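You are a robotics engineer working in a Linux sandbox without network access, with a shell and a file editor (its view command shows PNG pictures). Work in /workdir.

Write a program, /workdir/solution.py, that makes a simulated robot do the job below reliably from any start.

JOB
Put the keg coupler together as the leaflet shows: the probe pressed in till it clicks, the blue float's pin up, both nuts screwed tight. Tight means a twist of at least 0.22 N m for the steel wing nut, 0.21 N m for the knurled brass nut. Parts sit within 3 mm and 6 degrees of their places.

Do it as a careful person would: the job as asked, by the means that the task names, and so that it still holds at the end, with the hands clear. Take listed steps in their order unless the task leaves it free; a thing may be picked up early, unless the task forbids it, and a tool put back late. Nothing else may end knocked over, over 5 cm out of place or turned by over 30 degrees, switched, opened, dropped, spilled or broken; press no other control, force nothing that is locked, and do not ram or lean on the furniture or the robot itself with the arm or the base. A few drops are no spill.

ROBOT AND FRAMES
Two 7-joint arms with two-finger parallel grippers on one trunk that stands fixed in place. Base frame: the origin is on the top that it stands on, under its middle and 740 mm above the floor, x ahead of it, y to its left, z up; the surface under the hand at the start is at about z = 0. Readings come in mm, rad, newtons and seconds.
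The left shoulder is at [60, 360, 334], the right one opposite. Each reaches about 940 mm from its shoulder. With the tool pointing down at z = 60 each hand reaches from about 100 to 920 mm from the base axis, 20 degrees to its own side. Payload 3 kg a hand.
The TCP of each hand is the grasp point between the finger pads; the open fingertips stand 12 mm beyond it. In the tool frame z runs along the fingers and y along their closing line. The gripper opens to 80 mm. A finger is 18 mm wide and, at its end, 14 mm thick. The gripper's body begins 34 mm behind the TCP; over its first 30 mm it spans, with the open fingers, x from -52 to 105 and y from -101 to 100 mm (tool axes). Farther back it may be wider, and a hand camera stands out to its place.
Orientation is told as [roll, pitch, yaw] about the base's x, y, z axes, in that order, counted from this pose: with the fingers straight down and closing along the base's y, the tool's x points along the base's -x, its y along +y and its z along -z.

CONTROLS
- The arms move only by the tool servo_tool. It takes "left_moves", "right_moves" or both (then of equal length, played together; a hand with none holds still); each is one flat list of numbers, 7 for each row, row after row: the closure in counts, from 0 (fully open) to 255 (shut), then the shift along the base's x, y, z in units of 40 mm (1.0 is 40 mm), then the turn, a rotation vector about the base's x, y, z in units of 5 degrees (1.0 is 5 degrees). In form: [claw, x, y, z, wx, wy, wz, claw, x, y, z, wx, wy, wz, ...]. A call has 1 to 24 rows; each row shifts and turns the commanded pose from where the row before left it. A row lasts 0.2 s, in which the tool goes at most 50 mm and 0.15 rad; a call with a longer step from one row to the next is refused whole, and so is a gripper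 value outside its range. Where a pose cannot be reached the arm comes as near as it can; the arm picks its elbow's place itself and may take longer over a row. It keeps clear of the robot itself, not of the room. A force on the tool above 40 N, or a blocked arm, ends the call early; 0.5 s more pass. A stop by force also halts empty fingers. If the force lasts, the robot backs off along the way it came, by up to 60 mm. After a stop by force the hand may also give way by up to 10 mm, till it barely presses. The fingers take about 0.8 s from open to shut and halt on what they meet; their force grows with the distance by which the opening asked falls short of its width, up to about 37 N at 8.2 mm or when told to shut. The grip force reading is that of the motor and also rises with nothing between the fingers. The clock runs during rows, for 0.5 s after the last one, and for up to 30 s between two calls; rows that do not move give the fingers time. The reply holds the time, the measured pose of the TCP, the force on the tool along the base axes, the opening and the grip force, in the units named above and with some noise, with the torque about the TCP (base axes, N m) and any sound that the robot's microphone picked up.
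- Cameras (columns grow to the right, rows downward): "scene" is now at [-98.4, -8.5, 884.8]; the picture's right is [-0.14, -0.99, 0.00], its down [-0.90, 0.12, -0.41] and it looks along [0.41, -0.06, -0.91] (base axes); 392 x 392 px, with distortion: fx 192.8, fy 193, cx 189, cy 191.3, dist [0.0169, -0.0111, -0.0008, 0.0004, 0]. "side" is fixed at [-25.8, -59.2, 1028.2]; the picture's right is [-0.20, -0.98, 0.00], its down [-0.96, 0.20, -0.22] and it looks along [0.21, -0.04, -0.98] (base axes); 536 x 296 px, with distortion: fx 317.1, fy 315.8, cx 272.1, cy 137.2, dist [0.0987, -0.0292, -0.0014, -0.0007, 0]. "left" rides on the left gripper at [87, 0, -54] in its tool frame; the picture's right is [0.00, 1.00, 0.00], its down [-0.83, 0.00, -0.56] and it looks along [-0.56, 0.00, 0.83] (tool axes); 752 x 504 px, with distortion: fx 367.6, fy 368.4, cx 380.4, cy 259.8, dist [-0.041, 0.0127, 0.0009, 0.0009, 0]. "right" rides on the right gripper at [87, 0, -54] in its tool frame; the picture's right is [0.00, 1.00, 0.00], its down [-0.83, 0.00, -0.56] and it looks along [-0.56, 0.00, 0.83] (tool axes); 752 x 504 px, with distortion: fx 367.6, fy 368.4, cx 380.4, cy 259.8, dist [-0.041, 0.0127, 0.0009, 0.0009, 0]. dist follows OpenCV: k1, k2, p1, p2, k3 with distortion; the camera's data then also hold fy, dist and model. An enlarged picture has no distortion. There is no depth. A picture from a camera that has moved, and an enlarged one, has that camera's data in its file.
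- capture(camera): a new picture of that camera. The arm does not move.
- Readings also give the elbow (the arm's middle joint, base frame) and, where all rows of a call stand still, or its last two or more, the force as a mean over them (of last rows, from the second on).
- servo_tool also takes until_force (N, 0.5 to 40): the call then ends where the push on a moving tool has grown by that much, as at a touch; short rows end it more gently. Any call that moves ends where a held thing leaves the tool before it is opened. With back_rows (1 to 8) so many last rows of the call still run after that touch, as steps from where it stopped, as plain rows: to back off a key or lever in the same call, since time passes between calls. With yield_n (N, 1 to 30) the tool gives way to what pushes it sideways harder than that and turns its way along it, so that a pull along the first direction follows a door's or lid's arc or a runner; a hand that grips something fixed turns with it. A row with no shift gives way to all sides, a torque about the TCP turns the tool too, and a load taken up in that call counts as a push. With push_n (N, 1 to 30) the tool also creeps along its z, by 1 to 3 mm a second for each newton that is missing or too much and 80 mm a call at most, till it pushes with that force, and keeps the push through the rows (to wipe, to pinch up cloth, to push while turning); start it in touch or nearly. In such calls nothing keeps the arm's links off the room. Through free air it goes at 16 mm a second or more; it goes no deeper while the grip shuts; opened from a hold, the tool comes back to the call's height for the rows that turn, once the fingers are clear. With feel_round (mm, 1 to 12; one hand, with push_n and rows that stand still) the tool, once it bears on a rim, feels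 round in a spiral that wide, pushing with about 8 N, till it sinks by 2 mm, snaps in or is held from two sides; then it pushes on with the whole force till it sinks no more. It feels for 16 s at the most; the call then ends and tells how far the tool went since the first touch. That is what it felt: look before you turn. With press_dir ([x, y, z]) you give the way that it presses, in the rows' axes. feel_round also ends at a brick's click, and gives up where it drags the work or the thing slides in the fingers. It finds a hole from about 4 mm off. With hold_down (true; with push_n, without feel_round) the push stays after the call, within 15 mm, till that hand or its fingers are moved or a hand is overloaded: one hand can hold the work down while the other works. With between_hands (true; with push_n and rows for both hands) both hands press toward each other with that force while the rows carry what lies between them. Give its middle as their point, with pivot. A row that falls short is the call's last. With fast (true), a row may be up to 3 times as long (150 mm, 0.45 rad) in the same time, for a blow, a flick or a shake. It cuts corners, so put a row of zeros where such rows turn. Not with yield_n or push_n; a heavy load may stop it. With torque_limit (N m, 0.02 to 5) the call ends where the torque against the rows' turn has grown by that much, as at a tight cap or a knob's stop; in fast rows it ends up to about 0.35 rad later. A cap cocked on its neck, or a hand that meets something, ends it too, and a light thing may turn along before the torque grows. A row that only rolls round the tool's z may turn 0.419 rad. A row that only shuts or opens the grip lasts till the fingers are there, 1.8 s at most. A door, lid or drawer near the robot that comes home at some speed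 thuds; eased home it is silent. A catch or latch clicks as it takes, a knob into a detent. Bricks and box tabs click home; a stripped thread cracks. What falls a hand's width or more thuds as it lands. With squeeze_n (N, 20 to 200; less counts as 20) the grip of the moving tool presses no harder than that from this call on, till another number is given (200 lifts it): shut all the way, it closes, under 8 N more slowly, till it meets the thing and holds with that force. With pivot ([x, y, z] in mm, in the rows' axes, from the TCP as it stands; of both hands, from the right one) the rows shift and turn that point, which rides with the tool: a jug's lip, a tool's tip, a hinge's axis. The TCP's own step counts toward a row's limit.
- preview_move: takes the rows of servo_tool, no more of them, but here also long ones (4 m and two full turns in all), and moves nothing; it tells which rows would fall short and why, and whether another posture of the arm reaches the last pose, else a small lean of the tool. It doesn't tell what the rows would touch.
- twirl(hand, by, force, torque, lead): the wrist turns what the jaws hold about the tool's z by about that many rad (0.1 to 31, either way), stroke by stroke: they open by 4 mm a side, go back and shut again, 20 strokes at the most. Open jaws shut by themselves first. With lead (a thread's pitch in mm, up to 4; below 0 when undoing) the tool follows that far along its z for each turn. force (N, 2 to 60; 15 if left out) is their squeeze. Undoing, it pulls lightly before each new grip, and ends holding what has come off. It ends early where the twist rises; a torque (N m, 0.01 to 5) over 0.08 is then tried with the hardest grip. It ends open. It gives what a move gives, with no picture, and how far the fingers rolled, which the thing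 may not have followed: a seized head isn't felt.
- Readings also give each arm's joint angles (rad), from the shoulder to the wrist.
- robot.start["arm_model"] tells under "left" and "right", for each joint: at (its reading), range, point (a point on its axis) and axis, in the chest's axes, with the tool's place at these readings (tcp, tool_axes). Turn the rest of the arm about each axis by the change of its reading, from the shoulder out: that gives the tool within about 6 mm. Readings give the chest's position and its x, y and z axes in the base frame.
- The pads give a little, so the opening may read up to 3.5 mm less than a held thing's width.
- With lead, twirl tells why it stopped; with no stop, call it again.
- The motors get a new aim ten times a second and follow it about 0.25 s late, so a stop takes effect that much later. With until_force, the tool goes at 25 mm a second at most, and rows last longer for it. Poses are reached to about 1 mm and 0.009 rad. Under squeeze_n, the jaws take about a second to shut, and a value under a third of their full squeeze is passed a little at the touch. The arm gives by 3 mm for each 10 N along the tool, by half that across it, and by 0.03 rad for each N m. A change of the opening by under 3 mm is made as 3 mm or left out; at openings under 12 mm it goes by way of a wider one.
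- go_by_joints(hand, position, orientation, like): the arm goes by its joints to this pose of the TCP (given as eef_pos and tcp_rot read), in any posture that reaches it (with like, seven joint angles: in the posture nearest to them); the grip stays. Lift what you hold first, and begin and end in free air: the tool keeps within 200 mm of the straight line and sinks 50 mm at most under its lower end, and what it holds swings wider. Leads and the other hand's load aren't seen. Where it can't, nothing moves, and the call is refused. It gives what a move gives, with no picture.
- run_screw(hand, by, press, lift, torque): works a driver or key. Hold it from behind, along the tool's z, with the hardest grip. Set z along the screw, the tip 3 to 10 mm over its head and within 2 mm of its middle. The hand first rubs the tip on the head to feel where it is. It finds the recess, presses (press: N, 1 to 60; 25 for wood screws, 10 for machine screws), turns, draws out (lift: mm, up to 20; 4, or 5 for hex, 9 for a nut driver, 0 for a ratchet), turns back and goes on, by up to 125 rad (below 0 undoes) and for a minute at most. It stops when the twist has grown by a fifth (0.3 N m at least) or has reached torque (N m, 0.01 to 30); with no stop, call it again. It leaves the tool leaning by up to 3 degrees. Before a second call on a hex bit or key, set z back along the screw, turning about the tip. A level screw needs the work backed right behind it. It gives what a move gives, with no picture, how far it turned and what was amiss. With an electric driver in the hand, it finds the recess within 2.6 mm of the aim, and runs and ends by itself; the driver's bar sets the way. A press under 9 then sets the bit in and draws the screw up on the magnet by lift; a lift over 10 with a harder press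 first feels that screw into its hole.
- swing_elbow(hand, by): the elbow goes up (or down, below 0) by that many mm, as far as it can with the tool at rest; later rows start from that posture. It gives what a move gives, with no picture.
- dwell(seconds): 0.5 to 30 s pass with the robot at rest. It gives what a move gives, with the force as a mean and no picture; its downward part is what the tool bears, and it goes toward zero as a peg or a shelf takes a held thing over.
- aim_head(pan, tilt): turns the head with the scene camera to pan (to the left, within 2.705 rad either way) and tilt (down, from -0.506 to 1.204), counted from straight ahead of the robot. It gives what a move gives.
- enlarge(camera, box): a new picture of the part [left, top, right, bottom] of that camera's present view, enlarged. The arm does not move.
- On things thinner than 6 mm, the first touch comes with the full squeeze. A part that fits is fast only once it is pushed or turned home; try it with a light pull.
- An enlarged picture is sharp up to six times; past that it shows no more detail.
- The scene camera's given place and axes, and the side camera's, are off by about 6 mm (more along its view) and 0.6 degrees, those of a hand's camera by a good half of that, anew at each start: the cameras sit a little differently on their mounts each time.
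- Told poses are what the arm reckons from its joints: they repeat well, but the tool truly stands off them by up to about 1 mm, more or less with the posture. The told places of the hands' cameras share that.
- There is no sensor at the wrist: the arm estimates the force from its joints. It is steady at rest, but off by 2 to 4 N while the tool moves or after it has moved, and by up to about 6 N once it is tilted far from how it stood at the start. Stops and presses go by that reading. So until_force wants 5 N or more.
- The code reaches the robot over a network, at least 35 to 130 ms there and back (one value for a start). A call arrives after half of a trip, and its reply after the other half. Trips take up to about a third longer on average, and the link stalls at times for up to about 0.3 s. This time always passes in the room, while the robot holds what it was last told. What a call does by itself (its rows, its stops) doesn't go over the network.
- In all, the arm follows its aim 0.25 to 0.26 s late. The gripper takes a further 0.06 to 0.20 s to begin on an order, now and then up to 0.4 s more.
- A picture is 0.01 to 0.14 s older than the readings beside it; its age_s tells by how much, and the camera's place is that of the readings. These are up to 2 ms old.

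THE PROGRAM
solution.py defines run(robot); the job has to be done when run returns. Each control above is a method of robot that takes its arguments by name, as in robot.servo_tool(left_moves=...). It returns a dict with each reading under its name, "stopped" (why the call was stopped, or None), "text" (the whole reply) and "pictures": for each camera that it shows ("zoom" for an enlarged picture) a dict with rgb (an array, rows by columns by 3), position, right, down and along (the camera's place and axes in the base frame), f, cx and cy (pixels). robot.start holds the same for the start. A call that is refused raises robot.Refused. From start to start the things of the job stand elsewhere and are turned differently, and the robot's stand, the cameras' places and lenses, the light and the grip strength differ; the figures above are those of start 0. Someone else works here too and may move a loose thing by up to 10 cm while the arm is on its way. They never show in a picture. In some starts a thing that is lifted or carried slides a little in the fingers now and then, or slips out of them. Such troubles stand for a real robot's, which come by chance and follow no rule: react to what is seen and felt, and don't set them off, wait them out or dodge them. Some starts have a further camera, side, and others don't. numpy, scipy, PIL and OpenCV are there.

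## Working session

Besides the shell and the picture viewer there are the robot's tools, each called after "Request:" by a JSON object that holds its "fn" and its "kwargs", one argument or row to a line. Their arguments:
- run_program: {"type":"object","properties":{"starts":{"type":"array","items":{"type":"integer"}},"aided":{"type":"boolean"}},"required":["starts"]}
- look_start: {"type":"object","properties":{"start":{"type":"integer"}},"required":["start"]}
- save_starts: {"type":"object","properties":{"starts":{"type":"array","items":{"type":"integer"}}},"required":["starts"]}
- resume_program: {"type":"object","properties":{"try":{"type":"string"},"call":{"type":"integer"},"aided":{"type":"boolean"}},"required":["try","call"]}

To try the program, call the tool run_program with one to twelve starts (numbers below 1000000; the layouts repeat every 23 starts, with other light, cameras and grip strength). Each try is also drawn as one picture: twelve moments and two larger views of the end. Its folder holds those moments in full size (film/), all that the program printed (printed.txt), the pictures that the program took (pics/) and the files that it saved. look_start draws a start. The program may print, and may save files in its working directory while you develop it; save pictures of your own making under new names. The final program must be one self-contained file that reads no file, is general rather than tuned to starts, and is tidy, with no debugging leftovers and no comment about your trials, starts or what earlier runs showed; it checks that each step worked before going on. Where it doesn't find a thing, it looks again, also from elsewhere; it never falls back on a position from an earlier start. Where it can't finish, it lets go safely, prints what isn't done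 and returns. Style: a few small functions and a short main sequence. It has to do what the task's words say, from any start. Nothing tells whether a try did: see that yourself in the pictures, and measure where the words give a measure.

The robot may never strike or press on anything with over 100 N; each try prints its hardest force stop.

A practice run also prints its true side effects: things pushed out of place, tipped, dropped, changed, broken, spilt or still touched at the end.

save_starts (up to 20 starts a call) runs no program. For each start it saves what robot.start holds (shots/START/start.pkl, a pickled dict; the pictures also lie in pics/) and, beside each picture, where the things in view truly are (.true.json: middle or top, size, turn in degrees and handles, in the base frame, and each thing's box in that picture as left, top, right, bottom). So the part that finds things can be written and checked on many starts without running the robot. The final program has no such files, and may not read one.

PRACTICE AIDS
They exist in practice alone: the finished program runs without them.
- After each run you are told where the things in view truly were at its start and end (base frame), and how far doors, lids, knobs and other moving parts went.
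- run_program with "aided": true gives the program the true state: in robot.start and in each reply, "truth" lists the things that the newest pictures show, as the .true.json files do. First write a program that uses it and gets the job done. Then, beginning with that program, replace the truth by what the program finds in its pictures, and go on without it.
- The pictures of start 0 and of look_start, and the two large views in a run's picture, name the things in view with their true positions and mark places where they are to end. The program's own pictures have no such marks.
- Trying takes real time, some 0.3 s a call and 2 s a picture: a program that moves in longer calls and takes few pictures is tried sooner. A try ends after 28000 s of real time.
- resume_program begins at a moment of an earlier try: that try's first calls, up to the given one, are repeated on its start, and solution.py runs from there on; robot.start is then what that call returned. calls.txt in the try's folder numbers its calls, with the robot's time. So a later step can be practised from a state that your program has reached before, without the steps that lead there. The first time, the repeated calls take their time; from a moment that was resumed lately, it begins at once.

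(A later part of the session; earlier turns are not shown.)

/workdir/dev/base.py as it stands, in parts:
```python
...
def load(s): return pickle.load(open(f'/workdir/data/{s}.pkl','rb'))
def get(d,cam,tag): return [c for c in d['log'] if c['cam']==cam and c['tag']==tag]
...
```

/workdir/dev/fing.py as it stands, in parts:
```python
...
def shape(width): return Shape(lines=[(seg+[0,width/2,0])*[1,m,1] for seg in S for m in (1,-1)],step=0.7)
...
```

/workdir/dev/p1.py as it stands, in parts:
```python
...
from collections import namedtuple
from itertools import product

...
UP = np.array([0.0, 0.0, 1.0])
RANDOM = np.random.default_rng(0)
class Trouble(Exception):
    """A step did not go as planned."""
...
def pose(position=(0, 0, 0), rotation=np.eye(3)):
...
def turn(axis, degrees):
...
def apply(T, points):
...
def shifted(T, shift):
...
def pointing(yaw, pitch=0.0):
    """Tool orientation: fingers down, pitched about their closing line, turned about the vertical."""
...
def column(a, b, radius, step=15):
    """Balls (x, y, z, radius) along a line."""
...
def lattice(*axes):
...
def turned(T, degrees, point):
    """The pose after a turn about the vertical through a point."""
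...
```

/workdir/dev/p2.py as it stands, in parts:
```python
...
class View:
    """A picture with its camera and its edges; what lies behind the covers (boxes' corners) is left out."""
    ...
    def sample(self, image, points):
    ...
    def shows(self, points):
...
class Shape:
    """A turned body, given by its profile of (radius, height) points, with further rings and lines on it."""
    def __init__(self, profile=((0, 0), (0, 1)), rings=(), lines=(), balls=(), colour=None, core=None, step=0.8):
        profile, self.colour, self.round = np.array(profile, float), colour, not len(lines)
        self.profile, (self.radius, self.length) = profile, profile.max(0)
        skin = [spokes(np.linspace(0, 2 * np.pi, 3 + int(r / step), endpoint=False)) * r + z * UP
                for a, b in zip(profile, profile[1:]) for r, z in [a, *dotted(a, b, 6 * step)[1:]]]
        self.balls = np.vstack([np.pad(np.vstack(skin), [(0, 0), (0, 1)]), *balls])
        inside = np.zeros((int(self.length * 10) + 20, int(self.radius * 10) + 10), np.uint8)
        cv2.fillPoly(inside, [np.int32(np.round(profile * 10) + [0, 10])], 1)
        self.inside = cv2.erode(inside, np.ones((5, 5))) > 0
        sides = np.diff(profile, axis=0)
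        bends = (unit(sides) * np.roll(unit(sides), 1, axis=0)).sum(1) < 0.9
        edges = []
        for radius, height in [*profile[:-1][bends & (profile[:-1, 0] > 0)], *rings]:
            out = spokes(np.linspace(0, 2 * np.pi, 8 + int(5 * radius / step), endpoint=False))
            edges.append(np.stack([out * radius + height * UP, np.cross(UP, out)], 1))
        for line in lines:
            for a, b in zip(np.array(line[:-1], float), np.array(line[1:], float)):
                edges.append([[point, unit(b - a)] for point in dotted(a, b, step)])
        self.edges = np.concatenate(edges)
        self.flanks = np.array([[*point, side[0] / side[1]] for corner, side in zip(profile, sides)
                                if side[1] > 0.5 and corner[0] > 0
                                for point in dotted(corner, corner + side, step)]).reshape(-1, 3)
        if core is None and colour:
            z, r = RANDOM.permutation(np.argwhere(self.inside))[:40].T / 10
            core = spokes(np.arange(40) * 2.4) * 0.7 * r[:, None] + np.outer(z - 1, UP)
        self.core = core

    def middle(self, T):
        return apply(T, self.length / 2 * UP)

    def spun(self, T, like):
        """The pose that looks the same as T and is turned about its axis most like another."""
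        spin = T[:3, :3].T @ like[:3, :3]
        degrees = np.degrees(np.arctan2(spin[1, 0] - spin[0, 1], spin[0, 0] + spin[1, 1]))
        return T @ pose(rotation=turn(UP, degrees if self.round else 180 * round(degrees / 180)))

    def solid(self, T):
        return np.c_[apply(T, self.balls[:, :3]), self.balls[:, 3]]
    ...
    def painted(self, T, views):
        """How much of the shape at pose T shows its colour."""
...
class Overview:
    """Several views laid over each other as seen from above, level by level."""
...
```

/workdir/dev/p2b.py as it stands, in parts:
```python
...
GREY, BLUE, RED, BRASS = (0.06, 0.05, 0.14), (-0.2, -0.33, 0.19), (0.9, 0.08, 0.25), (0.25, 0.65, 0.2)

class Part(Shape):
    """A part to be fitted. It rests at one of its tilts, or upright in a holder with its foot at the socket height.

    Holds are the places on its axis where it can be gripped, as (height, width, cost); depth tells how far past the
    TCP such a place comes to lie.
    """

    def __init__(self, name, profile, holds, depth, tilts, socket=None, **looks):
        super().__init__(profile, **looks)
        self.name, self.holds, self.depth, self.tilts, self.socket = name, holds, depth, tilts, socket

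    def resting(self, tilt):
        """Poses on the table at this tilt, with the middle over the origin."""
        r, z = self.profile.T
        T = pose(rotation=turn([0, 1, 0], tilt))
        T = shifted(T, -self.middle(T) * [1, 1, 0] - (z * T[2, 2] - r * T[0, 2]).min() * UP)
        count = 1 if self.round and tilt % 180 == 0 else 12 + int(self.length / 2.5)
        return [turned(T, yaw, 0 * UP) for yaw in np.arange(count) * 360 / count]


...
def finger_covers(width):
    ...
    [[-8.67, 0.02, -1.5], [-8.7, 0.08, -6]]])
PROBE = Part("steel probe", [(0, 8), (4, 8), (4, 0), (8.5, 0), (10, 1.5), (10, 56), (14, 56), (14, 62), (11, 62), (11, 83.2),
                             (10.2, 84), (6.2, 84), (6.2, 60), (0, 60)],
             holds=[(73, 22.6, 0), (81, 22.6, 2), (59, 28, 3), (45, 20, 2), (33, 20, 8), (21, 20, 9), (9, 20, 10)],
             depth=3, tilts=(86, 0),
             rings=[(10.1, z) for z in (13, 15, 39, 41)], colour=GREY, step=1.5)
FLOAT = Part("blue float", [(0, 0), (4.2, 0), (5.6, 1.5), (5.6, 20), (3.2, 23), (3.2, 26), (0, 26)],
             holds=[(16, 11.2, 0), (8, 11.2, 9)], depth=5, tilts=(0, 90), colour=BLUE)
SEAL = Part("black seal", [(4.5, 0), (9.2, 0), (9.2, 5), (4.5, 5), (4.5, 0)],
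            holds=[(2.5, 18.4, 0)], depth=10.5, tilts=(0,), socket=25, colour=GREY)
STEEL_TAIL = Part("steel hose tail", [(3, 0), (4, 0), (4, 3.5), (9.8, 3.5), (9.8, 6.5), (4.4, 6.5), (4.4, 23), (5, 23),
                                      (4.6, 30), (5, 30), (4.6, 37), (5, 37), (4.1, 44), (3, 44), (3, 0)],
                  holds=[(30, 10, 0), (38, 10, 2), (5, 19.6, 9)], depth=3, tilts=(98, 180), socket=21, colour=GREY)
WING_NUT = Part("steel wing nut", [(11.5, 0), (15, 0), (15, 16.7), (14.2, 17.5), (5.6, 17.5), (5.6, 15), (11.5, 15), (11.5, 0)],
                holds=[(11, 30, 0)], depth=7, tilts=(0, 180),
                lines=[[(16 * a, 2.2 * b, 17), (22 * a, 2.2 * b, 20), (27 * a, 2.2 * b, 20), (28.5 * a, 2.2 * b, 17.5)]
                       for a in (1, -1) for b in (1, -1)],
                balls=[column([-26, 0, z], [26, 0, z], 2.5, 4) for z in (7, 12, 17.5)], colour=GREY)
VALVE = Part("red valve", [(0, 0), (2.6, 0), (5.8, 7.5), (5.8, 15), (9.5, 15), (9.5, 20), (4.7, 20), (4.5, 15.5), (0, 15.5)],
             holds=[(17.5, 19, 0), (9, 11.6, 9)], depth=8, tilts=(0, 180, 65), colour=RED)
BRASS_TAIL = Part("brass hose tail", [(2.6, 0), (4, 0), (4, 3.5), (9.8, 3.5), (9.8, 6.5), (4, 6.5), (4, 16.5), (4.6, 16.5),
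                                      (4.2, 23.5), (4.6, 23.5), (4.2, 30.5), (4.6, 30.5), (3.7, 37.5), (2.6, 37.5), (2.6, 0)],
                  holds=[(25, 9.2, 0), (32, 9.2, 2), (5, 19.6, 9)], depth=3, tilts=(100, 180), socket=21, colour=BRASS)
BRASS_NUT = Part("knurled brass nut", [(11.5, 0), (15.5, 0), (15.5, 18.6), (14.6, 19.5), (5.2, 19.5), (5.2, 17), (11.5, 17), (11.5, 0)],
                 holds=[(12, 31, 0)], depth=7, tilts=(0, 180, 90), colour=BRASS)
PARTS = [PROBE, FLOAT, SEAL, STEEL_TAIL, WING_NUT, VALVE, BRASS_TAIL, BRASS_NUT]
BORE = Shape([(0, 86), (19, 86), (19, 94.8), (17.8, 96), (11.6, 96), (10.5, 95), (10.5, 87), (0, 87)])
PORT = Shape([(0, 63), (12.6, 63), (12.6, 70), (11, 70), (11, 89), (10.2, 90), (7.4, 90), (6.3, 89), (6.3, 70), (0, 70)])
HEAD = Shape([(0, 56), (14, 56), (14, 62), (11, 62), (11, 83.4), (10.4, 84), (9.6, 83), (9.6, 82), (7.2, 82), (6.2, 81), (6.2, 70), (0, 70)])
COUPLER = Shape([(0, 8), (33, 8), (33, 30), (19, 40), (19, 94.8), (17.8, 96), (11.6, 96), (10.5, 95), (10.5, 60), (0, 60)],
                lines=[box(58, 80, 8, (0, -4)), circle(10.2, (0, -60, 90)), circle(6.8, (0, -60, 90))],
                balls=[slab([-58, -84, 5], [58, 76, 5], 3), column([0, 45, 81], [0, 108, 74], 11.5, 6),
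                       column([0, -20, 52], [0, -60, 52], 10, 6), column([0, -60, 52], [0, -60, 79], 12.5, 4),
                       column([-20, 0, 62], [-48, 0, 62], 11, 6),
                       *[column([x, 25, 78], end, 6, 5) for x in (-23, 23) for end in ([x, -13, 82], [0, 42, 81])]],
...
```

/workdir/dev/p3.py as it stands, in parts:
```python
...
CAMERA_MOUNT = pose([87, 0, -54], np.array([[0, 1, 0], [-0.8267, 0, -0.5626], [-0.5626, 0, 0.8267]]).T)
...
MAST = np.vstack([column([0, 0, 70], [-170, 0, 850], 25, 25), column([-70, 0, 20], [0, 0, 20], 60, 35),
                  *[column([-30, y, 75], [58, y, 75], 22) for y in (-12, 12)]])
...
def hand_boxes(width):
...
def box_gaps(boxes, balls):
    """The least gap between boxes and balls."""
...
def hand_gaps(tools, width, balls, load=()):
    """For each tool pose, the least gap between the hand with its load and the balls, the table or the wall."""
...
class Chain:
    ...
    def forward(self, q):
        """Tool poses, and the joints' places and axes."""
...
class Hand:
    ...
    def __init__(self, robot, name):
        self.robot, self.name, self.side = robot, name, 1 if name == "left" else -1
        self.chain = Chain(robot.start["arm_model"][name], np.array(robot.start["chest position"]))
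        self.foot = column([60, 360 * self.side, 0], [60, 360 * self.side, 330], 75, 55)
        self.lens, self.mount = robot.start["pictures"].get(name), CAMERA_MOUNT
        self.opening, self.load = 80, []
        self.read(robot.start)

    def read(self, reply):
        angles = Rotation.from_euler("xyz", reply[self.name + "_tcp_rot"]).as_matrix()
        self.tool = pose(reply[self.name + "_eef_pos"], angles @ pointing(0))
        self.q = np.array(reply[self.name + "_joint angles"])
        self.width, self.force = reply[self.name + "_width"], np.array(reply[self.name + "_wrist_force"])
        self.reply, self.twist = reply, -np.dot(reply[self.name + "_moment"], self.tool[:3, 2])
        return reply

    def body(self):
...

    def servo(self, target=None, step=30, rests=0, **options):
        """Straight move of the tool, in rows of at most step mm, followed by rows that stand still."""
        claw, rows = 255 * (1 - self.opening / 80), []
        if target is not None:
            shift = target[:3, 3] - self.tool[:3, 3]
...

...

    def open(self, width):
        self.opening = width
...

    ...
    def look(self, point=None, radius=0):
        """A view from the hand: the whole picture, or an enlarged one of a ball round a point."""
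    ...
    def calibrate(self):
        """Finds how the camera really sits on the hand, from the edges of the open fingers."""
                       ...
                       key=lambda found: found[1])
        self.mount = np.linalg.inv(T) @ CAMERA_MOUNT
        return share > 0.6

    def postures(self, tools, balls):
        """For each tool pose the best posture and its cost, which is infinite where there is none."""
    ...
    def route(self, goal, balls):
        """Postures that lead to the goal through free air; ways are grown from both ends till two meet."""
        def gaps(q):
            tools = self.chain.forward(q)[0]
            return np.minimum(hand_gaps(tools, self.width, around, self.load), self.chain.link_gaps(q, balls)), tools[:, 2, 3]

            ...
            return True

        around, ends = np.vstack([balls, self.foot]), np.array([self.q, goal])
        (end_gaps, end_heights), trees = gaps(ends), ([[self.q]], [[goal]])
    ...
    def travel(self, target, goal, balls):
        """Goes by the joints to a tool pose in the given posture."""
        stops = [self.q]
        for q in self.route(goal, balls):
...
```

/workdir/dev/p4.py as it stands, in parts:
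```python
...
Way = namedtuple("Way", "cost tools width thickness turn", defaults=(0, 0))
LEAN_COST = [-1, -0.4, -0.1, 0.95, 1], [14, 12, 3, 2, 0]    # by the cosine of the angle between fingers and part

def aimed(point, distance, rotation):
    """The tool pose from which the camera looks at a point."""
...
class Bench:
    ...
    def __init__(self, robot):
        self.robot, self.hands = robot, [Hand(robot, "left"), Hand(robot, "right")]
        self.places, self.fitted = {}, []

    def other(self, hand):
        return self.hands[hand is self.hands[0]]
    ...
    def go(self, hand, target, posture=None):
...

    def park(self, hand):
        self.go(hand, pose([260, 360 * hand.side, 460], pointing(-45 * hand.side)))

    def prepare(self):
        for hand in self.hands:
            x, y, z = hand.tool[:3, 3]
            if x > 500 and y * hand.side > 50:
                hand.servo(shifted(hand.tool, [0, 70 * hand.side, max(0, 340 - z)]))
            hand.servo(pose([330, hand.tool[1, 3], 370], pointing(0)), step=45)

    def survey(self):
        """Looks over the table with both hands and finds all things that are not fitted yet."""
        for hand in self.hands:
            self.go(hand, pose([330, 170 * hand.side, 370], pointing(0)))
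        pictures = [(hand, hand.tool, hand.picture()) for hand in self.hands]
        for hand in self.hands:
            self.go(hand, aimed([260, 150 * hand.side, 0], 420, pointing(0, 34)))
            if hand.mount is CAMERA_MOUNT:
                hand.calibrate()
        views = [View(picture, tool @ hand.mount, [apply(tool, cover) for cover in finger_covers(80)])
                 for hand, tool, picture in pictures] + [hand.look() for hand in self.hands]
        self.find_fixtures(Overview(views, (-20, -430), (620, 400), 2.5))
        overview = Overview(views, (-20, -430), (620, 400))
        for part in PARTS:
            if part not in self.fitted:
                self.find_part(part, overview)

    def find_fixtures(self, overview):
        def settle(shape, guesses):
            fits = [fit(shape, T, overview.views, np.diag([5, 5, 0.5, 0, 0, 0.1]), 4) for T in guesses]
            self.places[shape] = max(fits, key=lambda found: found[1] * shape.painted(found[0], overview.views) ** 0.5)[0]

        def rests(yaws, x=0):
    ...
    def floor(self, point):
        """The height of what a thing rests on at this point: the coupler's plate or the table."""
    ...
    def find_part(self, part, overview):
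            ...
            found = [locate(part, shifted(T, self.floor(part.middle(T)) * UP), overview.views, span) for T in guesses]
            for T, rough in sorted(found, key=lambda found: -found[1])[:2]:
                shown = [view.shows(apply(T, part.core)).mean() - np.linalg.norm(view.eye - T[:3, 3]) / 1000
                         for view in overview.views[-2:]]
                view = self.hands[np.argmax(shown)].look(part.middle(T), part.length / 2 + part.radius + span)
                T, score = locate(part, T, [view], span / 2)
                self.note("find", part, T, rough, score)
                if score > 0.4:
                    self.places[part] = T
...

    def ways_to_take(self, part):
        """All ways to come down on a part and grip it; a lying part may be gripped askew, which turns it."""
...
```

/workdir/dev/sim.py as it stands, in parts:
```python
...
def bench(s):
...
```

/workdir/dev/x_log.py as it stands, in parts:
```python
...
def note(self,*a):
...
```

```bash
cd /workdir/dev; export OMP_NUM_THREADS=1; python3 refine.py FLOAT 018:0+1,2,5; python3 - <<'EOF'
exec(open('/workdir/dev/base.py').read())
# colours of the parts in close-ups
import glob
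def V(c): return View(c,c['tool']@c['mount'],[apply(c['tool'],k) for k in finger_covers(c['width'])])
for r in ('018','022'):
    log=pickle.load(open(glob.glob('/workdir/runs/%s*'%r)[0]+'/log.pkl','rb'))['log']
    for i,c in enumerate(log):
        for n in {f[0] for f in c.get('fits',[])}:
            sh=globals()[n]
            if sh.colour is None: continue
            T=max((f for f in c['fits'] if f[0]==n),key=lambda f:f[2])[1]; v=V(c); core=apply(T,sh.core)
            l=v.sample(v.logs,core[None])[0][v.shows(core)]
            if len(l)>5: print(r,i,n,np.percentile(l[:,0]-l[:,1],[20,50,80]),np.percentile(l[:,1]-l[:,2],[20,50,80]),round(sh.painted(T,[v]),2))
EOF
```

```text
   [312.82 249.94  -0.2 ] [-0.    0.01  1.  ] [ 0.16  0.18 75.9 ] 0.48
   [313.38 248.23  68.85] [-0.01  0.02  1.  ] [ 2.12 -0.15 19.15] 0.52
   [331.56 -51.04 164.24] [-0.    0.02  1.  ] [ 2.05  0.14 19.25] 0.5
FLOAT [ 4.5  2.7  5.7 19.   3.2 23.1 26. ] 2.583359776681026
   [312.63 250.09  -0.19] [0.   0.01 1.  ] [-0.01  0.34 75.89] 0.63
   [313.11 250.44  67.87] [-0.01  0.    1.  ] [-0.11 -0.23 20.13] 0.67
   [330.27 -49.23 163.25] [0.01 0.01 1.  ] [-0.16 -0.01 20.25] 0.65
018 0 FLOAT [-0.35 -0.34 -0.31] [-0.42 -0.41 -0.4 ] 0.71
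018 1 FLOAT [-0.29 -0.24 -0.19] [-0.37 -0.33 -0.27] 0.87
018 2 FLOAT [-0.28 -0.27 -0.25] [-0.38 -0.37 -0.36] 0.89
018 5 FLOAT [-0.41 -0.39 -0.37] [-0.43 -0.42 -0.4 ] 0.54
018 8 FLOAT [-0.25 -0.03  0.  ] [-0.34 -0.02  0.01] 0.49
018 9 FLOAT [-0.31 -0.07  0.04] [-0.39 -0.12  0.04] 0.43
018 10 SEAL [-0.    0.01  0.03] [-0.    0.02  0.07] 0.87
018 11 SEAL [-0.01  0.01  0.04] [0.   0.01 0.09] 0.87
018 12 SEAL [-0.01  0.    0.05] [-0.    0.01  0.03] 0.78
018 15 SEAL [-0.01  0.02  0.05] [-0.    0.01  0.04] 0.8
018 18 SEAL [-0.01 -0.    0.01] [-0.01  0.01  0.02] 0.82
018 19 SEAL [-0.02 -0.    0.01] [-0.01  0.    0.01] 0.77
018 20 STEEL_TAIL [0.   0.04 0.15] [0.02 0.08 0.22] 0.7
018 21 STEEL_TAIL [-0.03  0.04  0.22] [-0.    0.08  0.24] 0.61
018 22 STEEL_TAIL [0.03 0.12 0.2 ] [0.05 0.13 0.24] 0.62
018 23 SEAL [-0.05 -0.03 -0.02] [-0.03 -0.    0.01] 0.66
018 24 SEAL [-0.06 -0.03 -0.01] [-0.03 -0.01  0.01] 0.65
018 25 STEEL_TAIL [0.03 0.12 0.2 ] [0.05 0.13 0.21] 0.63
018 28 STEEL_TAIL [0.04 0.22 0.24] [0.04 0.23 0.27] 0.35
018 29 STEEL_TAIL [-0.02  0.2   0.23] [0.   0.22 0.29] 0.41
018 30 WING_NUT [-0.01  0.04  0.15] [0.01 0.07 0.14] 0.76
018 31 WING_NUT [-0.06 -0.05  0.09] [-0.02 -0.02  0.12] 0.63
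018 32 WING_NUT [0.04 0.19 0.25] [0.07 0.27 0.33] 0.46
018 33 STEEL_TAIL [0.01 0.17 0.22] [0.03 0.17 0.29] 0.47
018 34 STEEL_TAIL [0.01 0.14 0.19] [0.04 0.16 0.26] 0.56
018 35 WING_NUT [0.03 0.06 0.19] [0.07 0.1  0.23] 0.67
018 38 WING_NUT [0.   0.02 0.1 ] [0.03 0.05 0.11] 0.79
018 39 WING_NUT [0.02 0.05 0.1 ] [0.04 0.07 0.11] 0.8
022 0 WING_NUT [-0.04 -0.01  0.05] [-0.02  0.01  0.06] 0.76
022 1 WING_NUT [-0.03 -0.01  0.08] [-0.    0.01  0.08] 0.74
022 2 VALVE [0.45 0.52 0.77] [-0.01  0.01  0.02] 0.44
022 3 VALVE [0.51 0.61 0.8 ] [-0.    0.02  0.03] 0.54
022 4 VALVE [0.3  0.56 0.61] [-0.01  0.    0.02] 0.27
022 7 VALVE [0.3  0.47 0.61] [-0.02  0.01  0.03] 0.25
022 10 VALVE [0.44 0.51 0.75] [-0.01  0.01  0.03] 0.43
022 11 VALVE [0.52 0.65 0.84] [-0.01  0.01  0.03] 0.58
022 12 BRASS_TAIL [0.24 0.32 0.39] [0.52 0.67 0.75] 0.64
022 13 BRASS_TAIL [0.31 0.36 0.44] [0.65 0.73 0.81] 0.63
022 14 BRASS_TAIL [0.22 0.35 0.41] [0.27 0.49 0.61] 0.46
022 15 VALVE [0.42 0.64 0.73] [-0.01  0.01  0.03] 0.48
022 16 VALVE [0.52 0.67 0.81] [-0.01  0.01  0.02] 0.57
022 17 BRASS_TAIL [0.21 0.26 0.36] [0.26 0.42 0.53] 0.43
022 20 BRASS_TAIL [0.26 0.37 0.48] [0.41 0.57 0.66] 0.53
022 21 BRASS_TAIL [0.28 0.38 0.46] [0.51 0.61 0.68] 0.57
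022 22 BRASS_NUT [0.06 0.07 0.3 ] [0.4  0.66 0.74] 0.51
022 23 BRASS_NUT [0.15 0.18 0.23] [0.56 0.81 0.83] 0.57
022 24 BRASS_NUT [0.19 0.21 0.4 ] [0.66 0.7  0.8 ] 0.71
022 25 BRASS_TAIL [0.25 0.35 0.47] [0.48 0.57 0.67] 0.54
022 26 BRASS_TAIL [0.25 0.36 0.47] [0.47 0.57 0.71] 0.55
022 27 BRASS_NUT [0.2  0.22 0.48] [0.49 0.61 0.67] 0.67
022 30 BRASS_NUT [0.24 0.25 0.29] [0.53 0.62 0.68] 0.76
022 31 BRASS_NUT [0.23 0.24 0.27] [0.45 0.61 0.73] 0.71
```

```bash
cd /workdir/dev; mkdir -p old; cp p*.py x_log.py old/; python3 - <<'EOF'
import re
s=open('p2.py').read()
s=s.replace('''        self.profile, (self.radius, self.length) = profile, profile.max(0)
''','''        self.profile, (self.radius, self.length) = profile, profile.max(0)
        self.centre = (profile[:, 1].min() + self.length) / 2 * UP
''')
s=s.replace('''        inside = np.zeros((int(self.length * 10)''','''        self.size = (np.linalg.norm(self.balls[:, :3] - self.centre, axis=1) + self.balls[:, 3]).max()
        inside = np.zeros((int(self.length * 10)''')
s=s.replace("return apply(T, self.length / 2 * UP)","return apply(T, self.centre)")
s=s.replace('''    def spun(self, T, like):
        """The pose that looks the same as T and is turned about its axis most like another."""
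        spin = T[:3, :3].T @ like[:3, :3]
        degrees = np.degrees(np.arctan2(spin[1, 0] - spin[0, 1], spin[0, 0] + spin[1, 1]))
        return T @ pose(rotation=turn(UP, degrees if self.round else 180 * round(degrees / 180)))

''','')
open('p2.py','w').write(s)
s=open('p1.py').read()
s+='''

def spun(T, like, step=0.01):
    """The pose T, turned in steps about its own z till it is most like another."""
    spin = T[:3, :3].T @ like[:3, :3]
    degrees = np.degrees(np.arctan2(spin[1, 0] - spin[0, 1], spin[0, 0] + spin[1, 1]))
    return T @ pose(rotation=turn(UP, step * round(degrees / step)))


def tilt_of(T):
    return np.degrees(np.arccos(np.clip(T[2, 2], -1, 1)))
'''
open('p1.py','w').write(s)
s=open('p2b.py').read()
a=s.index('class Part'); b=s.index('    def resting')
s=s[:a]+'''class Part(Shape):
    """A part to be fitted. It rests at one of its tilts, or upright in a holder with its foot at the socket height.

    Holds are the places on its axis where it can be gripped, as (height, width, cost); depth tells how far past the
    TCP such a place comes to lie. Once the part is fitted only its crown shows, from the sunk height up.
    """

    def __init__(self, name, profile, holds, depth, tilts, socket=None, sunk=0, soft=False, **looks):
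        super().__init__(profile, **looks)
        self.name, self.holds, self.depth, self.tilts, self.socket, self.soft = name, holds, depth, tilts, socket, soft
        self.crown = Shape(np.maximum(profile, [0, sunk]), colour=self.colour) if sunk else self

'''+s[b:]
a=s.index('PROBE = Part'); b=s.index('COUPLER = Shape')
s=s[:a]+'''PROBE = Part("steel probe",
             [(0, 8), (4, 8), (4, 0), (8.5, 0), (10, 1.5), (10, 56), (14, 56), (14, 62), (11, 62), (11, 83.4), (10.4, 84),
              (9.6, 83), (9.6, 82), (7.2, 82), (6.2, 81), (6.2, 60), (0, 60)],
             holds=[(73, 22, 0), (81, 22, 2), (59, 28, 3), (45, 20, 2), (33, 20, 8), (21, 20, 9), (9, 20, 10)],
             depth=3, tilts=(86, 0), sunk=56, rings=[(10.1, z) for z in (13, 15, 39, 41)], colour=GREY, step=1.2)
FLOAT = Part("blue float", [(0, 0), (4, 0), (5.7, 2.7), (5.7, 19), (3.2, 23.1), (3.2, 26), (0, 26)],
             holds=[(16, 11.4, 0), (8, 11.4, 9)], depth=5, tilts=(0, 90), sunk=23, colour=BLUE)
SEAL = Part("black seal", [(5.3, 0), (9, 0), (9, 5), (5.3, 5), (4.5, 4.2), (4.5, 0.8), (5.3, 0)],
            holds=[(2.5, 18, 0)], depth=10.7, tilts=(0,), socket=25, sunk=2, soft=True, colour=GREY)
STEEL_TAIL = Part("steel hose tail",
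                  [(3, 0), (4, 0), (4, 3.9), (9.8, 3.9), (9.8, 6.9), (4.4, 6.9), (4.4, 23), (5, 23), (4.1, 30), (5, 30),
                   (4.1, 37), (5, 37), (4.1, 44), (3, 44), (3, 0)],
                  holds=[(30, 10, 0), (38, 10, 2), (5, 19.6, 9)], depth=3, tilts=(98, 180), socket=21, sunk=3.9, colour=GREY)
WING_NUT = Part("steel wing nut",
                [(11.5, 0.6), (15, 0.6), (15, 16.5), (14, 17.5), (5.6, 17.5), (5.6, 14.8), (11.5, 14.8), (11.5, 0.6)],
                holds=[(11, 30, 0)], depth=7, tilts=(0, 180),
                lines=[[(x * a, 2.2 * b, z) for x, z in ((15.5, 16.5), (23.5, 20.5), (27, 20.5), (28.4, 18), (26.6, 6.3),
                                                         (22.3, 4.6), (15.5, 3))] for a in (1, -1) for b in (1, -1)],
                balls=[column([-26, 0, z], [26, 0, z], 2.5, 4) for z in (7, 12, 18)], colour=GREY)
VALVE = Part("red valve",
             [(0, 0), (2.5, 0), (5.8, 7), (5.8, 15), (9.5, 15), (9.5, 20), (5.2, 20), (4.5, 19.4), (4.5, 13), (0, 13)],
             holds=[(17.5, 19, 0), (9, 11.6, 9)], depth=9, tilts=(0, 180, 65), sunk=15, soft=True, colour=RED)
BRASS_TAIL = Part("brass hose tail",
                  [(2.6, 0), (4, 0), (4, 4), (9.8, 4), (9.8, 7), (4, 7), (4, 16.5), (4.6, 16.5), (3.7, 23.5), (4.6, 23.5),
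                   (3.7, 30.5), (4.6, 30.5), (3.7, 37.5), (2.6, 37.5), (2.6, 0)],
                  holds=[(25, 9.2, 0), (32, 9.2, 2), (5, 19.6, 9)], depth=3, tilts=(100, 180), socket=21, sunk=4, colour=BRASS)
BRASS_NUT = Part("knurled brass nut",
                 [(11.5, 0.6), (15.5, 0.6), (15.5, 18.5), (14.5, 19.5), (5.2, 19.5), (5.2, 16.8), (11.5, 16.8), (11.5, 0.6)],
                 holds=[(12, 31, 0)], depth=7, tilts=(0, 180, 90), colour=BRASS)
PARTS = [PROBE, FLOAT, SEAL, STEEL_TAIL, WING_NUT, VALVE, BRASS_TAIL, BRASS_NUT]
BORE = Shape([(0, 86), (19, 86), (19, 94.8), (17.8, 96), (11.6, 96), (10.5, 95), (10.5, 87), (0, 87)])
PORT = Shape([(0, 63), (12.6, 63), (12.6, 70), (11, 70), (11, 89), (10.2, 90), (7.4, 90), (6.3, 89), (6.3, 70), (0, 70)])
'''+s[b:]
open('p2b.py','w').write(s)
EOF
cat /tmp/e.py; cat /tmp/f.py; ls /workdir/data | head -40 | tr '\n' ' '; cat x_survey.py
```

```text
exec(open('/workdir/dev/sim.py').read())
for s in map(int,sys.argv[1:]):
    b=bench(s); out=[]; t=time.time()
    for h in b.hands:
        h.tool=pose([260, 360 * h.side, 460], pointing(-45 * h.side)); h.q=h.postures(h.tool[None],MAST)[0][0]
    for p,z,y in zip(PARTS,(40,100,124,124,117,75,92,82),(0,0,0,0,0,-60,-60,-60)):
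        c,h,w,q=b.plan(b.hands,b.ways_to_take(p),p)
        if h is None: out.append(p.name.split()[-1]+' NONE')
        else:
            G=np.linalg.inv(w.tools[-1])@b.places[p]
            lean=np.degrees(np.arctan2(G[0,2],-G[2,2]))
            gap=hand_gaps(w.tools,w.width,b.things(p)).min()
            if c>7 or p is PROBE: out.append('%s %.0f %s h%d l%d s%d w%d g%d'%(p.name.split()[-1],c,h.name[0],np.linalg.inv(G)[2,3],lean,w.skew,w.width-w.thickness,gap))
        b.places[p]=b.places[COUPLER]@pose([0,y,z])
    print(s,round(time.time()-t),' | '.join(out),flush=True)
exec(open('/workdir/dev/sim.py').read())
_fit=fit; F=[]
def fit(shape,T,views,*a):
    T,sh=_fit(shape,T,views,*a); F.append((shape,T,sh*shape.painted(T,views)**0.5)); return T,sh
for s in map(int,sys.argv[1:]):
    d=load(s); b=bench(s); true=dict(b.places); b.places={}; t=time.time(); F.clear()
    views=[view_of(s,get(d,cam,tag)[0]) for tag in ('ahead','down') for cam in ('left','right')]
    b.find_fixtures(Overview(views,(-20,-430),(620,400),2.5))
    out=[]
    for n,k in (('leaf',LEAFLET),('post',POST),('cou',COUPLER),('h',HOLDERS[0]),('h',HOLDERS[1])):
        err=lambda T: min(np.abs(T-true[j])[:2,3].max() for j in (HOLDERS if n=='h' else [k]))
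        out.append('%s %.0f %.2f/%.2f'%(n,err(b.places[k]),max([0]+[sc for sh,T,sc in F if sh is k and err(T)<8]),max([0]+[sc for sh,T,sc in F if sh is k and err(T)>=12])))
    print(s,round(time.time()-t,1),*out,flush=True)
0.pkl 1.pkl 10.pkl 11.pkl 12.pkl 13.pkl 14.pkl 15.pkl 16.pkl 17.pkl 18.pkl 19.pkl 2.pkl 20.pkl 21.pkl 22.pkl 3.pkl 4.pkl 5.pkl 6.pkl 7.pkl 8.pkl 9.pkl fing.pkl places0.pkl places1.pkl places10.pkl places11.pkl places12.pkl places13.pkl places14.pkl places15.pkl places16.pkl places17.pkl places18.pkl places19.pkl places2.pkl places20.pkl places21.pkl places22.pkl 
import pickle
LOG=[]
def snap(h,tag,box=None):
    r=h.robot.capture(camera=h.name) if box is None else h.robot.enlarge(camera=h.name,box=box)
    c=list(r['pictures'].values())[0]
    LOG.append(dict(c,cam=h.name,tag=tag,tool=h.tool.copy(),width=h.width,q=h.q.copy(),truth=r.get('truth')))
def looking(P,yaw,pitch,d):
    C=pose(rotation=pointing(yaw,pitch))@CAMERA_MOUNT
    return pose(np.array(P)-C[:3,2]*d-C[:3,3],pointing(yaw,pitch))
FAR=np.vstack([MAST,column([540,30,0],[540,30,900],30,30)]+[column([445,y,0],[541,y,265],20,30) for y in range(-480,-20,30)])
def go(h,o,T):
    balls=np.vstack([FAR,o.body()])
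    q,c=h.postures(T[None],balls)
    if not np.isfinite(c[0]): print('no posture',h.name,T[:3,3]); return False
    t=h.reply['time_s']
    try: h.travel(T,q[0],balls)
    except Trouble as e: print('trouble',e); return False
    print(h.name,np.round(h.tool[:3,3]-T[:3,3],1),np.round(h.q-q[0],2),round(h.reply['time_s']-t,1))
    h.servo(rests=1)
    return True
def run(robot):
    L,R=hands=[Hand(robot,n) for n in ('left','right')]
    for h in hands:
        x,y,z=h.tool[:3,3]
        if x>500 and y*h.side>50: h.servo(shifted(h.tool,[0,70*h.side,max(0,340-z)]))
        h.servo(pose([330,h.tool[1,3],370],pointing(0)),step=45)
    for h,o in ((L,R),(R,L)):
        go(h,o,pose([330,170*h.side,370],pointing(0)))
    for h in hands: snap(h,'ahead')
    for h,o in ((L,R),(R,L)):
        go(h,o,looking([260,150*h.side,0],0,34,420))
    for h in hands:
        snap(h,'down'); snap(h,'fl',[20,336,271,504]); snap(h,'fr',[490,336,741,504])
    go(R,L,pose([300,-360,480],pointing(60)))
    for h,o in ((L,R),(R,L)):
        s=h.side
        for T in (looking([310,-40*s,0],-180*s,34,430),looking([300,-60*s,0],-90*s,0,380),looking([330,100*s,0],20*s,8,350)):
            if go(h,o,T): snap(h,'cal')
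        h.opening=24; h.servo(rests=5); snap(h,'fm',[255,336,506,504]); h.opening=80; h.servo(rests=5)
        go(h,o,pose([300,360*s,480],pointing(-60*s)))
    pickle.dump(LOG,open('log.pkl','wb'))
```

```bash
cd /workdir/dev; python3 - <<'EOF'
s=open('p3.py').read()
s=s.replace("        self.opening, self.load = 80, []\n","        self.opening, self.part, self.grip, self.refuge = 80, None, None, None\n")
s=s.replace('''        self.width, self.force = reply[self.name + "_width"], np.array(reply[self.name + "_wrist_force"])
        self.reply, self.twist = reply, -np.dot(reply[self.name + "_moment"], self.tool[:3, 2])
        return reply
''','''        self.width, self.text = reply[self.name + "_width"], reply["text"]
        self.twist = -np.dot(reply[self.name + "_moment"], self.tool[:3, 2])
        return reply["stopped"]

    def holds(self):
        return self.width > self.opening + 0.5

    def load(self):
        """The box round the held part, if there is one."""
        if self.part is None:
            return []
        balls = self.part.solid(self.grip)
        return [[(balls[:, :3] - balls[:, 3:]).min(0), (balls[:, :3] + balls[:, 3:]).max(0)]]
''')
a=s.index('    def servo('); b=s.index('    def open(')
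s=s[:a]+'''    def servo(self, target=None, step=30, rests=0, **limits):
        """Straight move in rows of at most step mm, then rows that stand still; tells if a given limit ended it."""
        claw, rows = 255 * (1 - self.opening / 80), []
        if target is not None:
            shift = target[:3, 3] - self.tool[:3, 3]
            spin = Rotation.from_matrix(target[:3, :3] @ self.tool[:3, :3].T).as_rotvec(degrees=True)
            count = int(min(24 - rests, 1 + max(np.linalg.norm(shift) / step, np.linalg.norm(spin) / 7)))
            rows = [claw, *shift / 40 / count, *spin / 5 / count] * count
        rows += [claw, 0, 0, 0, 0, 0, 0] * rests
        stopped = self.read(self.robot.servo_tool(**{self.name + "_moves": [float(v) for v in rows]}, **limits))
        if stopped and "asked" not in stopped:
            raise Trouble(stopped)
        return bool(stopped)

    def withdraw(self):
        """Leaves a narrow place the way the hand came in."""
        if self.refuge is not None:
            self.servo(pose(self.refuge, self.tool[:3, :3]), step=10, rests=1)

'''+s[b:]
s=s.replace('''        self.mount = np.linalg.inv(T) @ CAMERA_MOUNT
        return share > 0.6
''','''        if share > 0.6:
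            self.mount = np.linalg.inv(T) @ CAMERA_MOUNT
''')
s=s.replace("around, self.load)","around, load)").replace("around, ends = np.vstack([balls, self.foot]), np.array([self.q, goal])","around, ends, load = np.vstack([balls, self.foot]), np.array([self.q, goal]), self.load()")
a=s.index('        stops = [self.q]')
s=s[:a]+'''        stops, self.refuge = [self.q], None
        for q in self.route(goal, balls):
            stops += list(np.linspace(stops[-1], q, 2 + int(np.abs(q - stops[-1])[:6].max() / 0.9))[1:])
        for q, T in zip(stops[1:], [*self.chain.forward(np.array(stops))[0][1:-1], target]):
            angles = Rotation.from_matrix(T[:3, :3] @ pointing(0).T).as_euler("xyz")
            if self.read(self.robot.go_by_joints(hand=self.name, position=T[:3, 3].tolist(),
                                                 orientation=angles.tolist(), like=q.tolist())):
                raise Trouble("the %s arm was stopped on its way" % self.name)
        self.refuge = target[:3, 3]
'''
open('p3.py','w').write(s)

s=open('p4.py').read()
s=s.replace("[-1, -0.4, -0.1, 0.95, 1], [14, 12, 3, 2, 0]","[-1, -0.6, -0.4, -0.1, 0.95, 1], [40, 14, 12, 3, 2, 0]")
s=s.replace('''    def park(self, hand):
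        self.go(hand, pose([260, 360 * hand.side, 460], pointing(-45 * hand.side)))
''','''    def park(self, hand):
        target = pose([260, 360 * hand.side, 460], pointing(-45 * hand.side))
        if np.abs(hand.tool - target).max() > 5:
            self.go(hand, target)

    def approach(self, plan):
        """Brings the planned hand to the beginning of its way."""
        _, hand, way, posture = plan
        if hand is None:
            raise Trouble("there is no room for a hand")
        self.park(self.other(hand))
        if hand.part is None:
            hand.open(way.width)
        self.go(hand, way.tools[0], posture)
        hand.servo(way.tools[0], rests=1)
        return hand, way
''')
a=s.index('    def survey('); b=s.index('    def find_fixtures')
s=s[:a]+'''    def survey(self):
        """Looks over the table with both hands, from another place each time, and finds all that is not fitted yet."""
        x, y = next(self.outlooks)
        for hand in self.hands:
            hand.open(80)
            self.go(hand, pose([330, (170 + y) * hand.side, 370], pointing(0)))
        pictures = [(hand, hand.tool, hand.picture()) for hand in self.hands]
        for hand in self.hands:
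            self.go(hand, aimed([260 + x, (150 + y) * hand.side, 0], 420, pointing(0, 34)))
            if hand.mount is CAMERA_MOUNT:
                hand.calibrate()
        if any(hand.mount is CAMERA_MOUNT for hand in self.hands):
            raise Trouble("a camera does not show its fingers clearly")
        views = [View(picture, tool @ hand.mount, [apply(tool, cover) for cover in finger_covers(80)])
                 for hand, tool, picture in pictures] + [hand.look() for hand in self.hands]
        self.find_fixtures(Overview(views, (-20, -430), (620, 400), 2.5))
        overview = Overview(views, (-20, -430), (620, 400))
        for part in PARTS:
            if part not in self.fitted:
                self.find_part(part, overview)

'''+s[b:]
s=s.replace("        self.places, self.fitted = {}, []\n","        self.places, self.fitted = {}, []\n        self.outlooks = cycle([(0, 0), (70, -30), (-60, 60), (80, 80), (-60, -30)])\n")
s=s.replace("part.length / 2 + part.radius + span","part.size + 4 + span").replace('                self.note("find", part, T, rough, score)\n','').replace("for T, rough in sorted","for T, _ in sorted")
a=s.index('    def ways_to_take')
s=s[:a]+'''    def ways_to_take(self, part, scatter=0):
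        """Ways to come down on a part and grip it; a lying part may be gripped askew, which turns it."""
        T, ways = self.places[part], []
        upright = abs(T[2, 2]) > 0.95
        heading = np.degrees(np.arctan2(*T[1::-1, 0 if upright else 2]))
        turns = product(range(0, 360, 9), [0]) if upright else product([0, 180], [0, 15, -15, 30, -30])
        for (yaw, skew), pitch, (height, thickness, cost) in product(turns, range(-60, 61, 10), part.holds):
            swing, lean, aside, back = scatter * RANDOM.uniform([-5, -5, -4, 0], [5, 5, 4, 2])
            point, skew = apply(T, height * UP), skew + swing * (not upright)
            tool = pose(point, pointing(heading + yaw + skew + swing * upright, pitch + lean)) @ pose([aside, 0, -part.depth - back])
            rise = max(self.floor(point) + 1.5 - apply(tool, lattice([-7.5, 7.5], [0], [12]))[:, 2].min(), 0)
            tool = shifted(tool, rise * UP)
            grip = np.linalg.inv(tool) @ turned(T, skew, point)
            cost += np.interp(-grip[2, 2], *LEAN_COST) - min(grip[0, 2], 0) * 2 + abs(skew) / 6 + abs(pitch) / 30
            cost += (rise + abs(aside)) / 2 + back + 0.3 * RANDOM.random()
            if rise < 7 and box_gaps(hand_boxes(thickness + 4), part.solid(grip)) > 0:
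                tools = [tool @ pose(-distance * UP) for distance in (55, 25, 0)]
                ways += [Way(cost + 14 / spare, tools, thickness + spare + abs(skew) / 2, thickness, skew)
                         for spare in ((7, 4) if scatter else (14, 7))]
        return ways

    def plan_to_take(self, part):
        plan = self.plan(self.hands, self.ways_to_take(part), part)
        if plan[0] > 13:
            ways = [way for _ in range(8) for way in self.ways_to_take(part, 1)]
            plan = min(plan, self.plan(self.hands, ways, part), key=lambda plan: plan[0])
        return plan

    def ways_to_put(self, hand, seat):
        """Ways to lower the held part into its seat as far as the fingers allow, if that is far enough to guide it."""
        part, base, ways = hand.part, SEATS[hand.part].base, []
        tools = [seat @ pose(rotation=turn(UP, yaw)) @ np.linalg.inv(hand.grip) for yaw in range(0, 360, 10)]
        entry, balls = self.places[base][2, 3] + base.length - seat[2, 3], base.solid(self.places[base])
        for short in np.arange(0, max(entry - part.length / 5, 3), 0.5):
            if hand_gaps([shifted(tools[0], short * UP)], hand.width + 2, balls) > 0:
                rises = entry + (20 if part is PROBE else 40), (entry + short) / 2 + 6, short + 3
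                return [Way(0.3 * RANDOM.random(), [shifted(tool, up * UP) for up in rises], hand.width + 10) for tool in tools]
        return ways

    def ways_to_lay(self, hand):
        """Ways to lay the held part on a free spot of the table, as near as can be to a tilt at which it rests."""
        part, things, ways = hand.part, self.things(), []
        spots = lattice(np.arange(200, 441, 20), np.arange(-240, 301, 20), [0])
        room = (cdist(spots[:, :2], things[:, :2]) - things[:, 3]).min(1)
        far = np.linalg.norm(spots - [330, 100 * hand.side, 0], axis=1)
        for spot, yaw, pitch in product(spots[np.argsort(far / 10 - np.minimum(room, 120))[:3]], range(0, 360, 20), range(-60, 61, 3)):
            T = pose(rotation=pointing(yaw, pitch)) @ hand.grip
            balls = np.vstack([part.solid(T), np.pad(apply(T @ np.linalg.inv(hand.grip), lattice([-8, 8], [0], [12])), [(0, 0), (0, 1)])])
            tool = pose(spot - part.middle(T) * [1, 1, 0] + (0.5 - (balls[:, 2] - balls[:, 3]).min()) * UP, pointing(yaw, pitch))
            cost = min(abs(tilt_of(T) - tilt) / 2 + k for k, tilt in enumerate(part.tilts) if tilt < 180)
            ways.append(Way(cost + 0.3 * RANDOM.random(), [shifted(tool, 50 * UP), tool], hand.width + 14))
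        return ways

    def examine(self, hand, shape, T, margin):
        """Views of a thing from where the hand is and, where there is room, from there with the wrist turned."""
        start, balls, target = hand.tool, np.vstack([self.things(), hand.foot]), (shape.middle(T), shape.size + margin)
        views = [hand.look(*target)]
        for degrees in np.array([70, -70, 45, -45]) * -np.sign(hand.q[6] + 0.8):
            sweep = [start @ pose(rotation=turn(-UP, part * degrees)) for part in (0.3, 0.7, 1)]
            reachable = hand.chain.low[6] < hand.q[6] + np.radians(degrees) < hand.chain.high[6]
            if reachable and hand_gaps(sweep, hand.width, balls, hand.load()).min() > 8:
                hand.servo(sweep[-1], rests=1)
                views.append(hand.look(*target))
                hand.servo(start, rests=1)
                break
        return views
'''
open('p4.py','w').write(s)
s=open('p1.py').read().replace("from itertools import product","from itertools import cycle, product"); open('p1.py','w').write(s)
s=open('p2b.py').read()
s=s.replace("COUPLER = Shape(",'''Seat = namedtuple("Seat", "socket base height home", defaults=(None,))    # heights of the foot: put in, and made fast
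SEATS = {PROBE: Seat(BORE, BORE, 41.5, 40), FLOAT: Seat(BORE, PROBE, 90), SEAL: Seat(BORE, PROBE, 122),
         STEEL_TAIL: Seat(BORE, SEAL, 123), WING_NUT: Seat(BORE, STEEL_TAIL, 121, 115.5), VALVE: Seat(PORT, PORT, 75),
         BRASS_TAIL: Seat(PORT, VALVE, 91), BRASS_NUT: Seat(PORT, BRASS_TAIL, 87.5, 82)}
COUPLER = Shape(''')
open('p2b.py','w').write(s)
EOF
cat > /tmp/e.py <<'EOF'
exec(open('/workdir/dev/sim.py').read())
for s in map(int,sys.argv[1:]):
    b=bench(s); out=[]; t=time.time()
    b.places[BORE]=b.places[COUPLER]; b.places[PORT]=b.places[COUPLER]@pose([0,-60,0])
    for h in b.hands:
        h.tool=pose([260, 360 * h.side, 460], pointing(-45 * h.side)); h.q=h.postures(h.tool[None],MAST)[0][0]
    first=dict(b.places)
    for p in PARTS:
        c,h,w,q=b.plan_to_take(p); n=p.name.split()[-1]; S=SEATS[p]; seat=shifted(b.places[S.socket],S.height*UP)
        if c>9 and p is not PROBE:
            keep=b.places; b.places=dict(first); n+='(early %.0f)'%b.plan_to_take(p)[0]; b.places=keep
        if h is None: out.append(n+' NONE')
        else:
            G=np.linalg.inv(w.tools[-1])@turned(b.places[p],w.turn,apply(w.tools[-1],p.depth*UP))
            lean=np.degrees(np.arctan2(G[0,2],-G[2,2]))
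            gap=hand_gaps(w.tools,w.width,b.things(p)).min()
            del b.places[p]; h.part,h.grip,h.width=p,G,w.thickness-1
            c2,h2,w2,_=b.plan([h],b.ways_to_put(h,seat))
            put='put %.0f'%c2
            if h2 is None:
                c2,h2,w2,_=b.plan([h],b.ways_to_lay(h)); put='LAY %.0f'%c2
                if h2: put+=' t%d'%tilt_of(w2.tools[-1]@G)
            h.part=None
            if c>7 or c2>9 or p is PROBE: out.append('%s %.0f %s h%d l%d s%d w%d g%d %s'%(n,c,h.name[0],np.linalg.inv(G)[2,3],lean,w.turn,w.width-w.thickness,gap,put))
        b.places[p]=shifted(b.places[S.socket],(S.home or S.height)*UP)
    print(s,round(time.time()-t),' | '.join(out),flush=True)
EOF
./par /tmp/e.py
```

```text
0 17 probe 16 l h82 l82 s15 w14 g3 put 2 | nut 8 r h17 l-9 s0 w14 g11 put 2
1 10 probe 14 r h75 l-46 s-30 w29 g19 put 2
2 29 probe 21 l h81 l92 s34 w24 g3 put 3 | valve(early 33) 33 r h5 l-130 s0 w14 g4 LAY 23 t100
3 22 probe 5 r h73 l86 s0 w14 g40 put 3 | nut(early 14) 16 l h16 l24 s0 w7 g6 put 2
4 8 probe 8 l h44 l96 s0 w14 g17 LAY 1 t87
5 7 probe 8 l h73 l-76 s0 w14 g15 put 2
6 41 probe 7 l h74 l-67 s0 w14 g14 put 2 | valve(early 20) 22 r h26 l17 s0 w7 g1 put 5
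7 12 probe 10 r h44 l95 s-15 w21 g12 LAY 1 t86
8 16 probe 5 r h73 l86 s0 w14 g35 put 3 | valve(early 7) 11 r h28 l13 s0 w7 g6 put 5
9 10 probe 12 r h45 l86 s0 w7 g4 put 95
10 7 probe 7 l h74 l-67 s0 w14 g16 put 2
11 10 probe 13 r h73 l76 s30 w29 g5 put 2 | float(early 9) 9 r h15 l99 s0 w13 g15 put 6
12 7 probe 8 l h74 l66 s0 w7 g6 put 2
13 8 probe 5 l h72 l95 s0 w14 g27 put 19
14 8 probe 5 r h73 l86 s0 w14 g49 put 3
15 9 probe 5 r h72 l95 s0 w14 g21 put 13 | nut(early 9) 10 r h18 l9 s0 w7 g3 put 3
16 7 probe 7 r h73 l76 s0 w14 g11 put 2 | nut 7 r h19 l0 s0 w14 g7 put 3
17 8 probe 7 r h72 l-95 s0 w14 g14 LAY 1 t86
18 7 probe 8 r h75 l-46 s0 w14 g10 put 2
19 8 probe 11 r h44 l-96 s0 w14 g11 LAY 2 t84
20 8 probe 13 r h73 l86 s30 w29 g9 put 3
21 7 probe 5 r h73 l86 s0 w14 g21 put 3
22 15 probe 20 r h8 l96 s15 w21 g5 LAY 1 t87 | nut 7 r h18 l-9 s0 w14 g13 put 2
```

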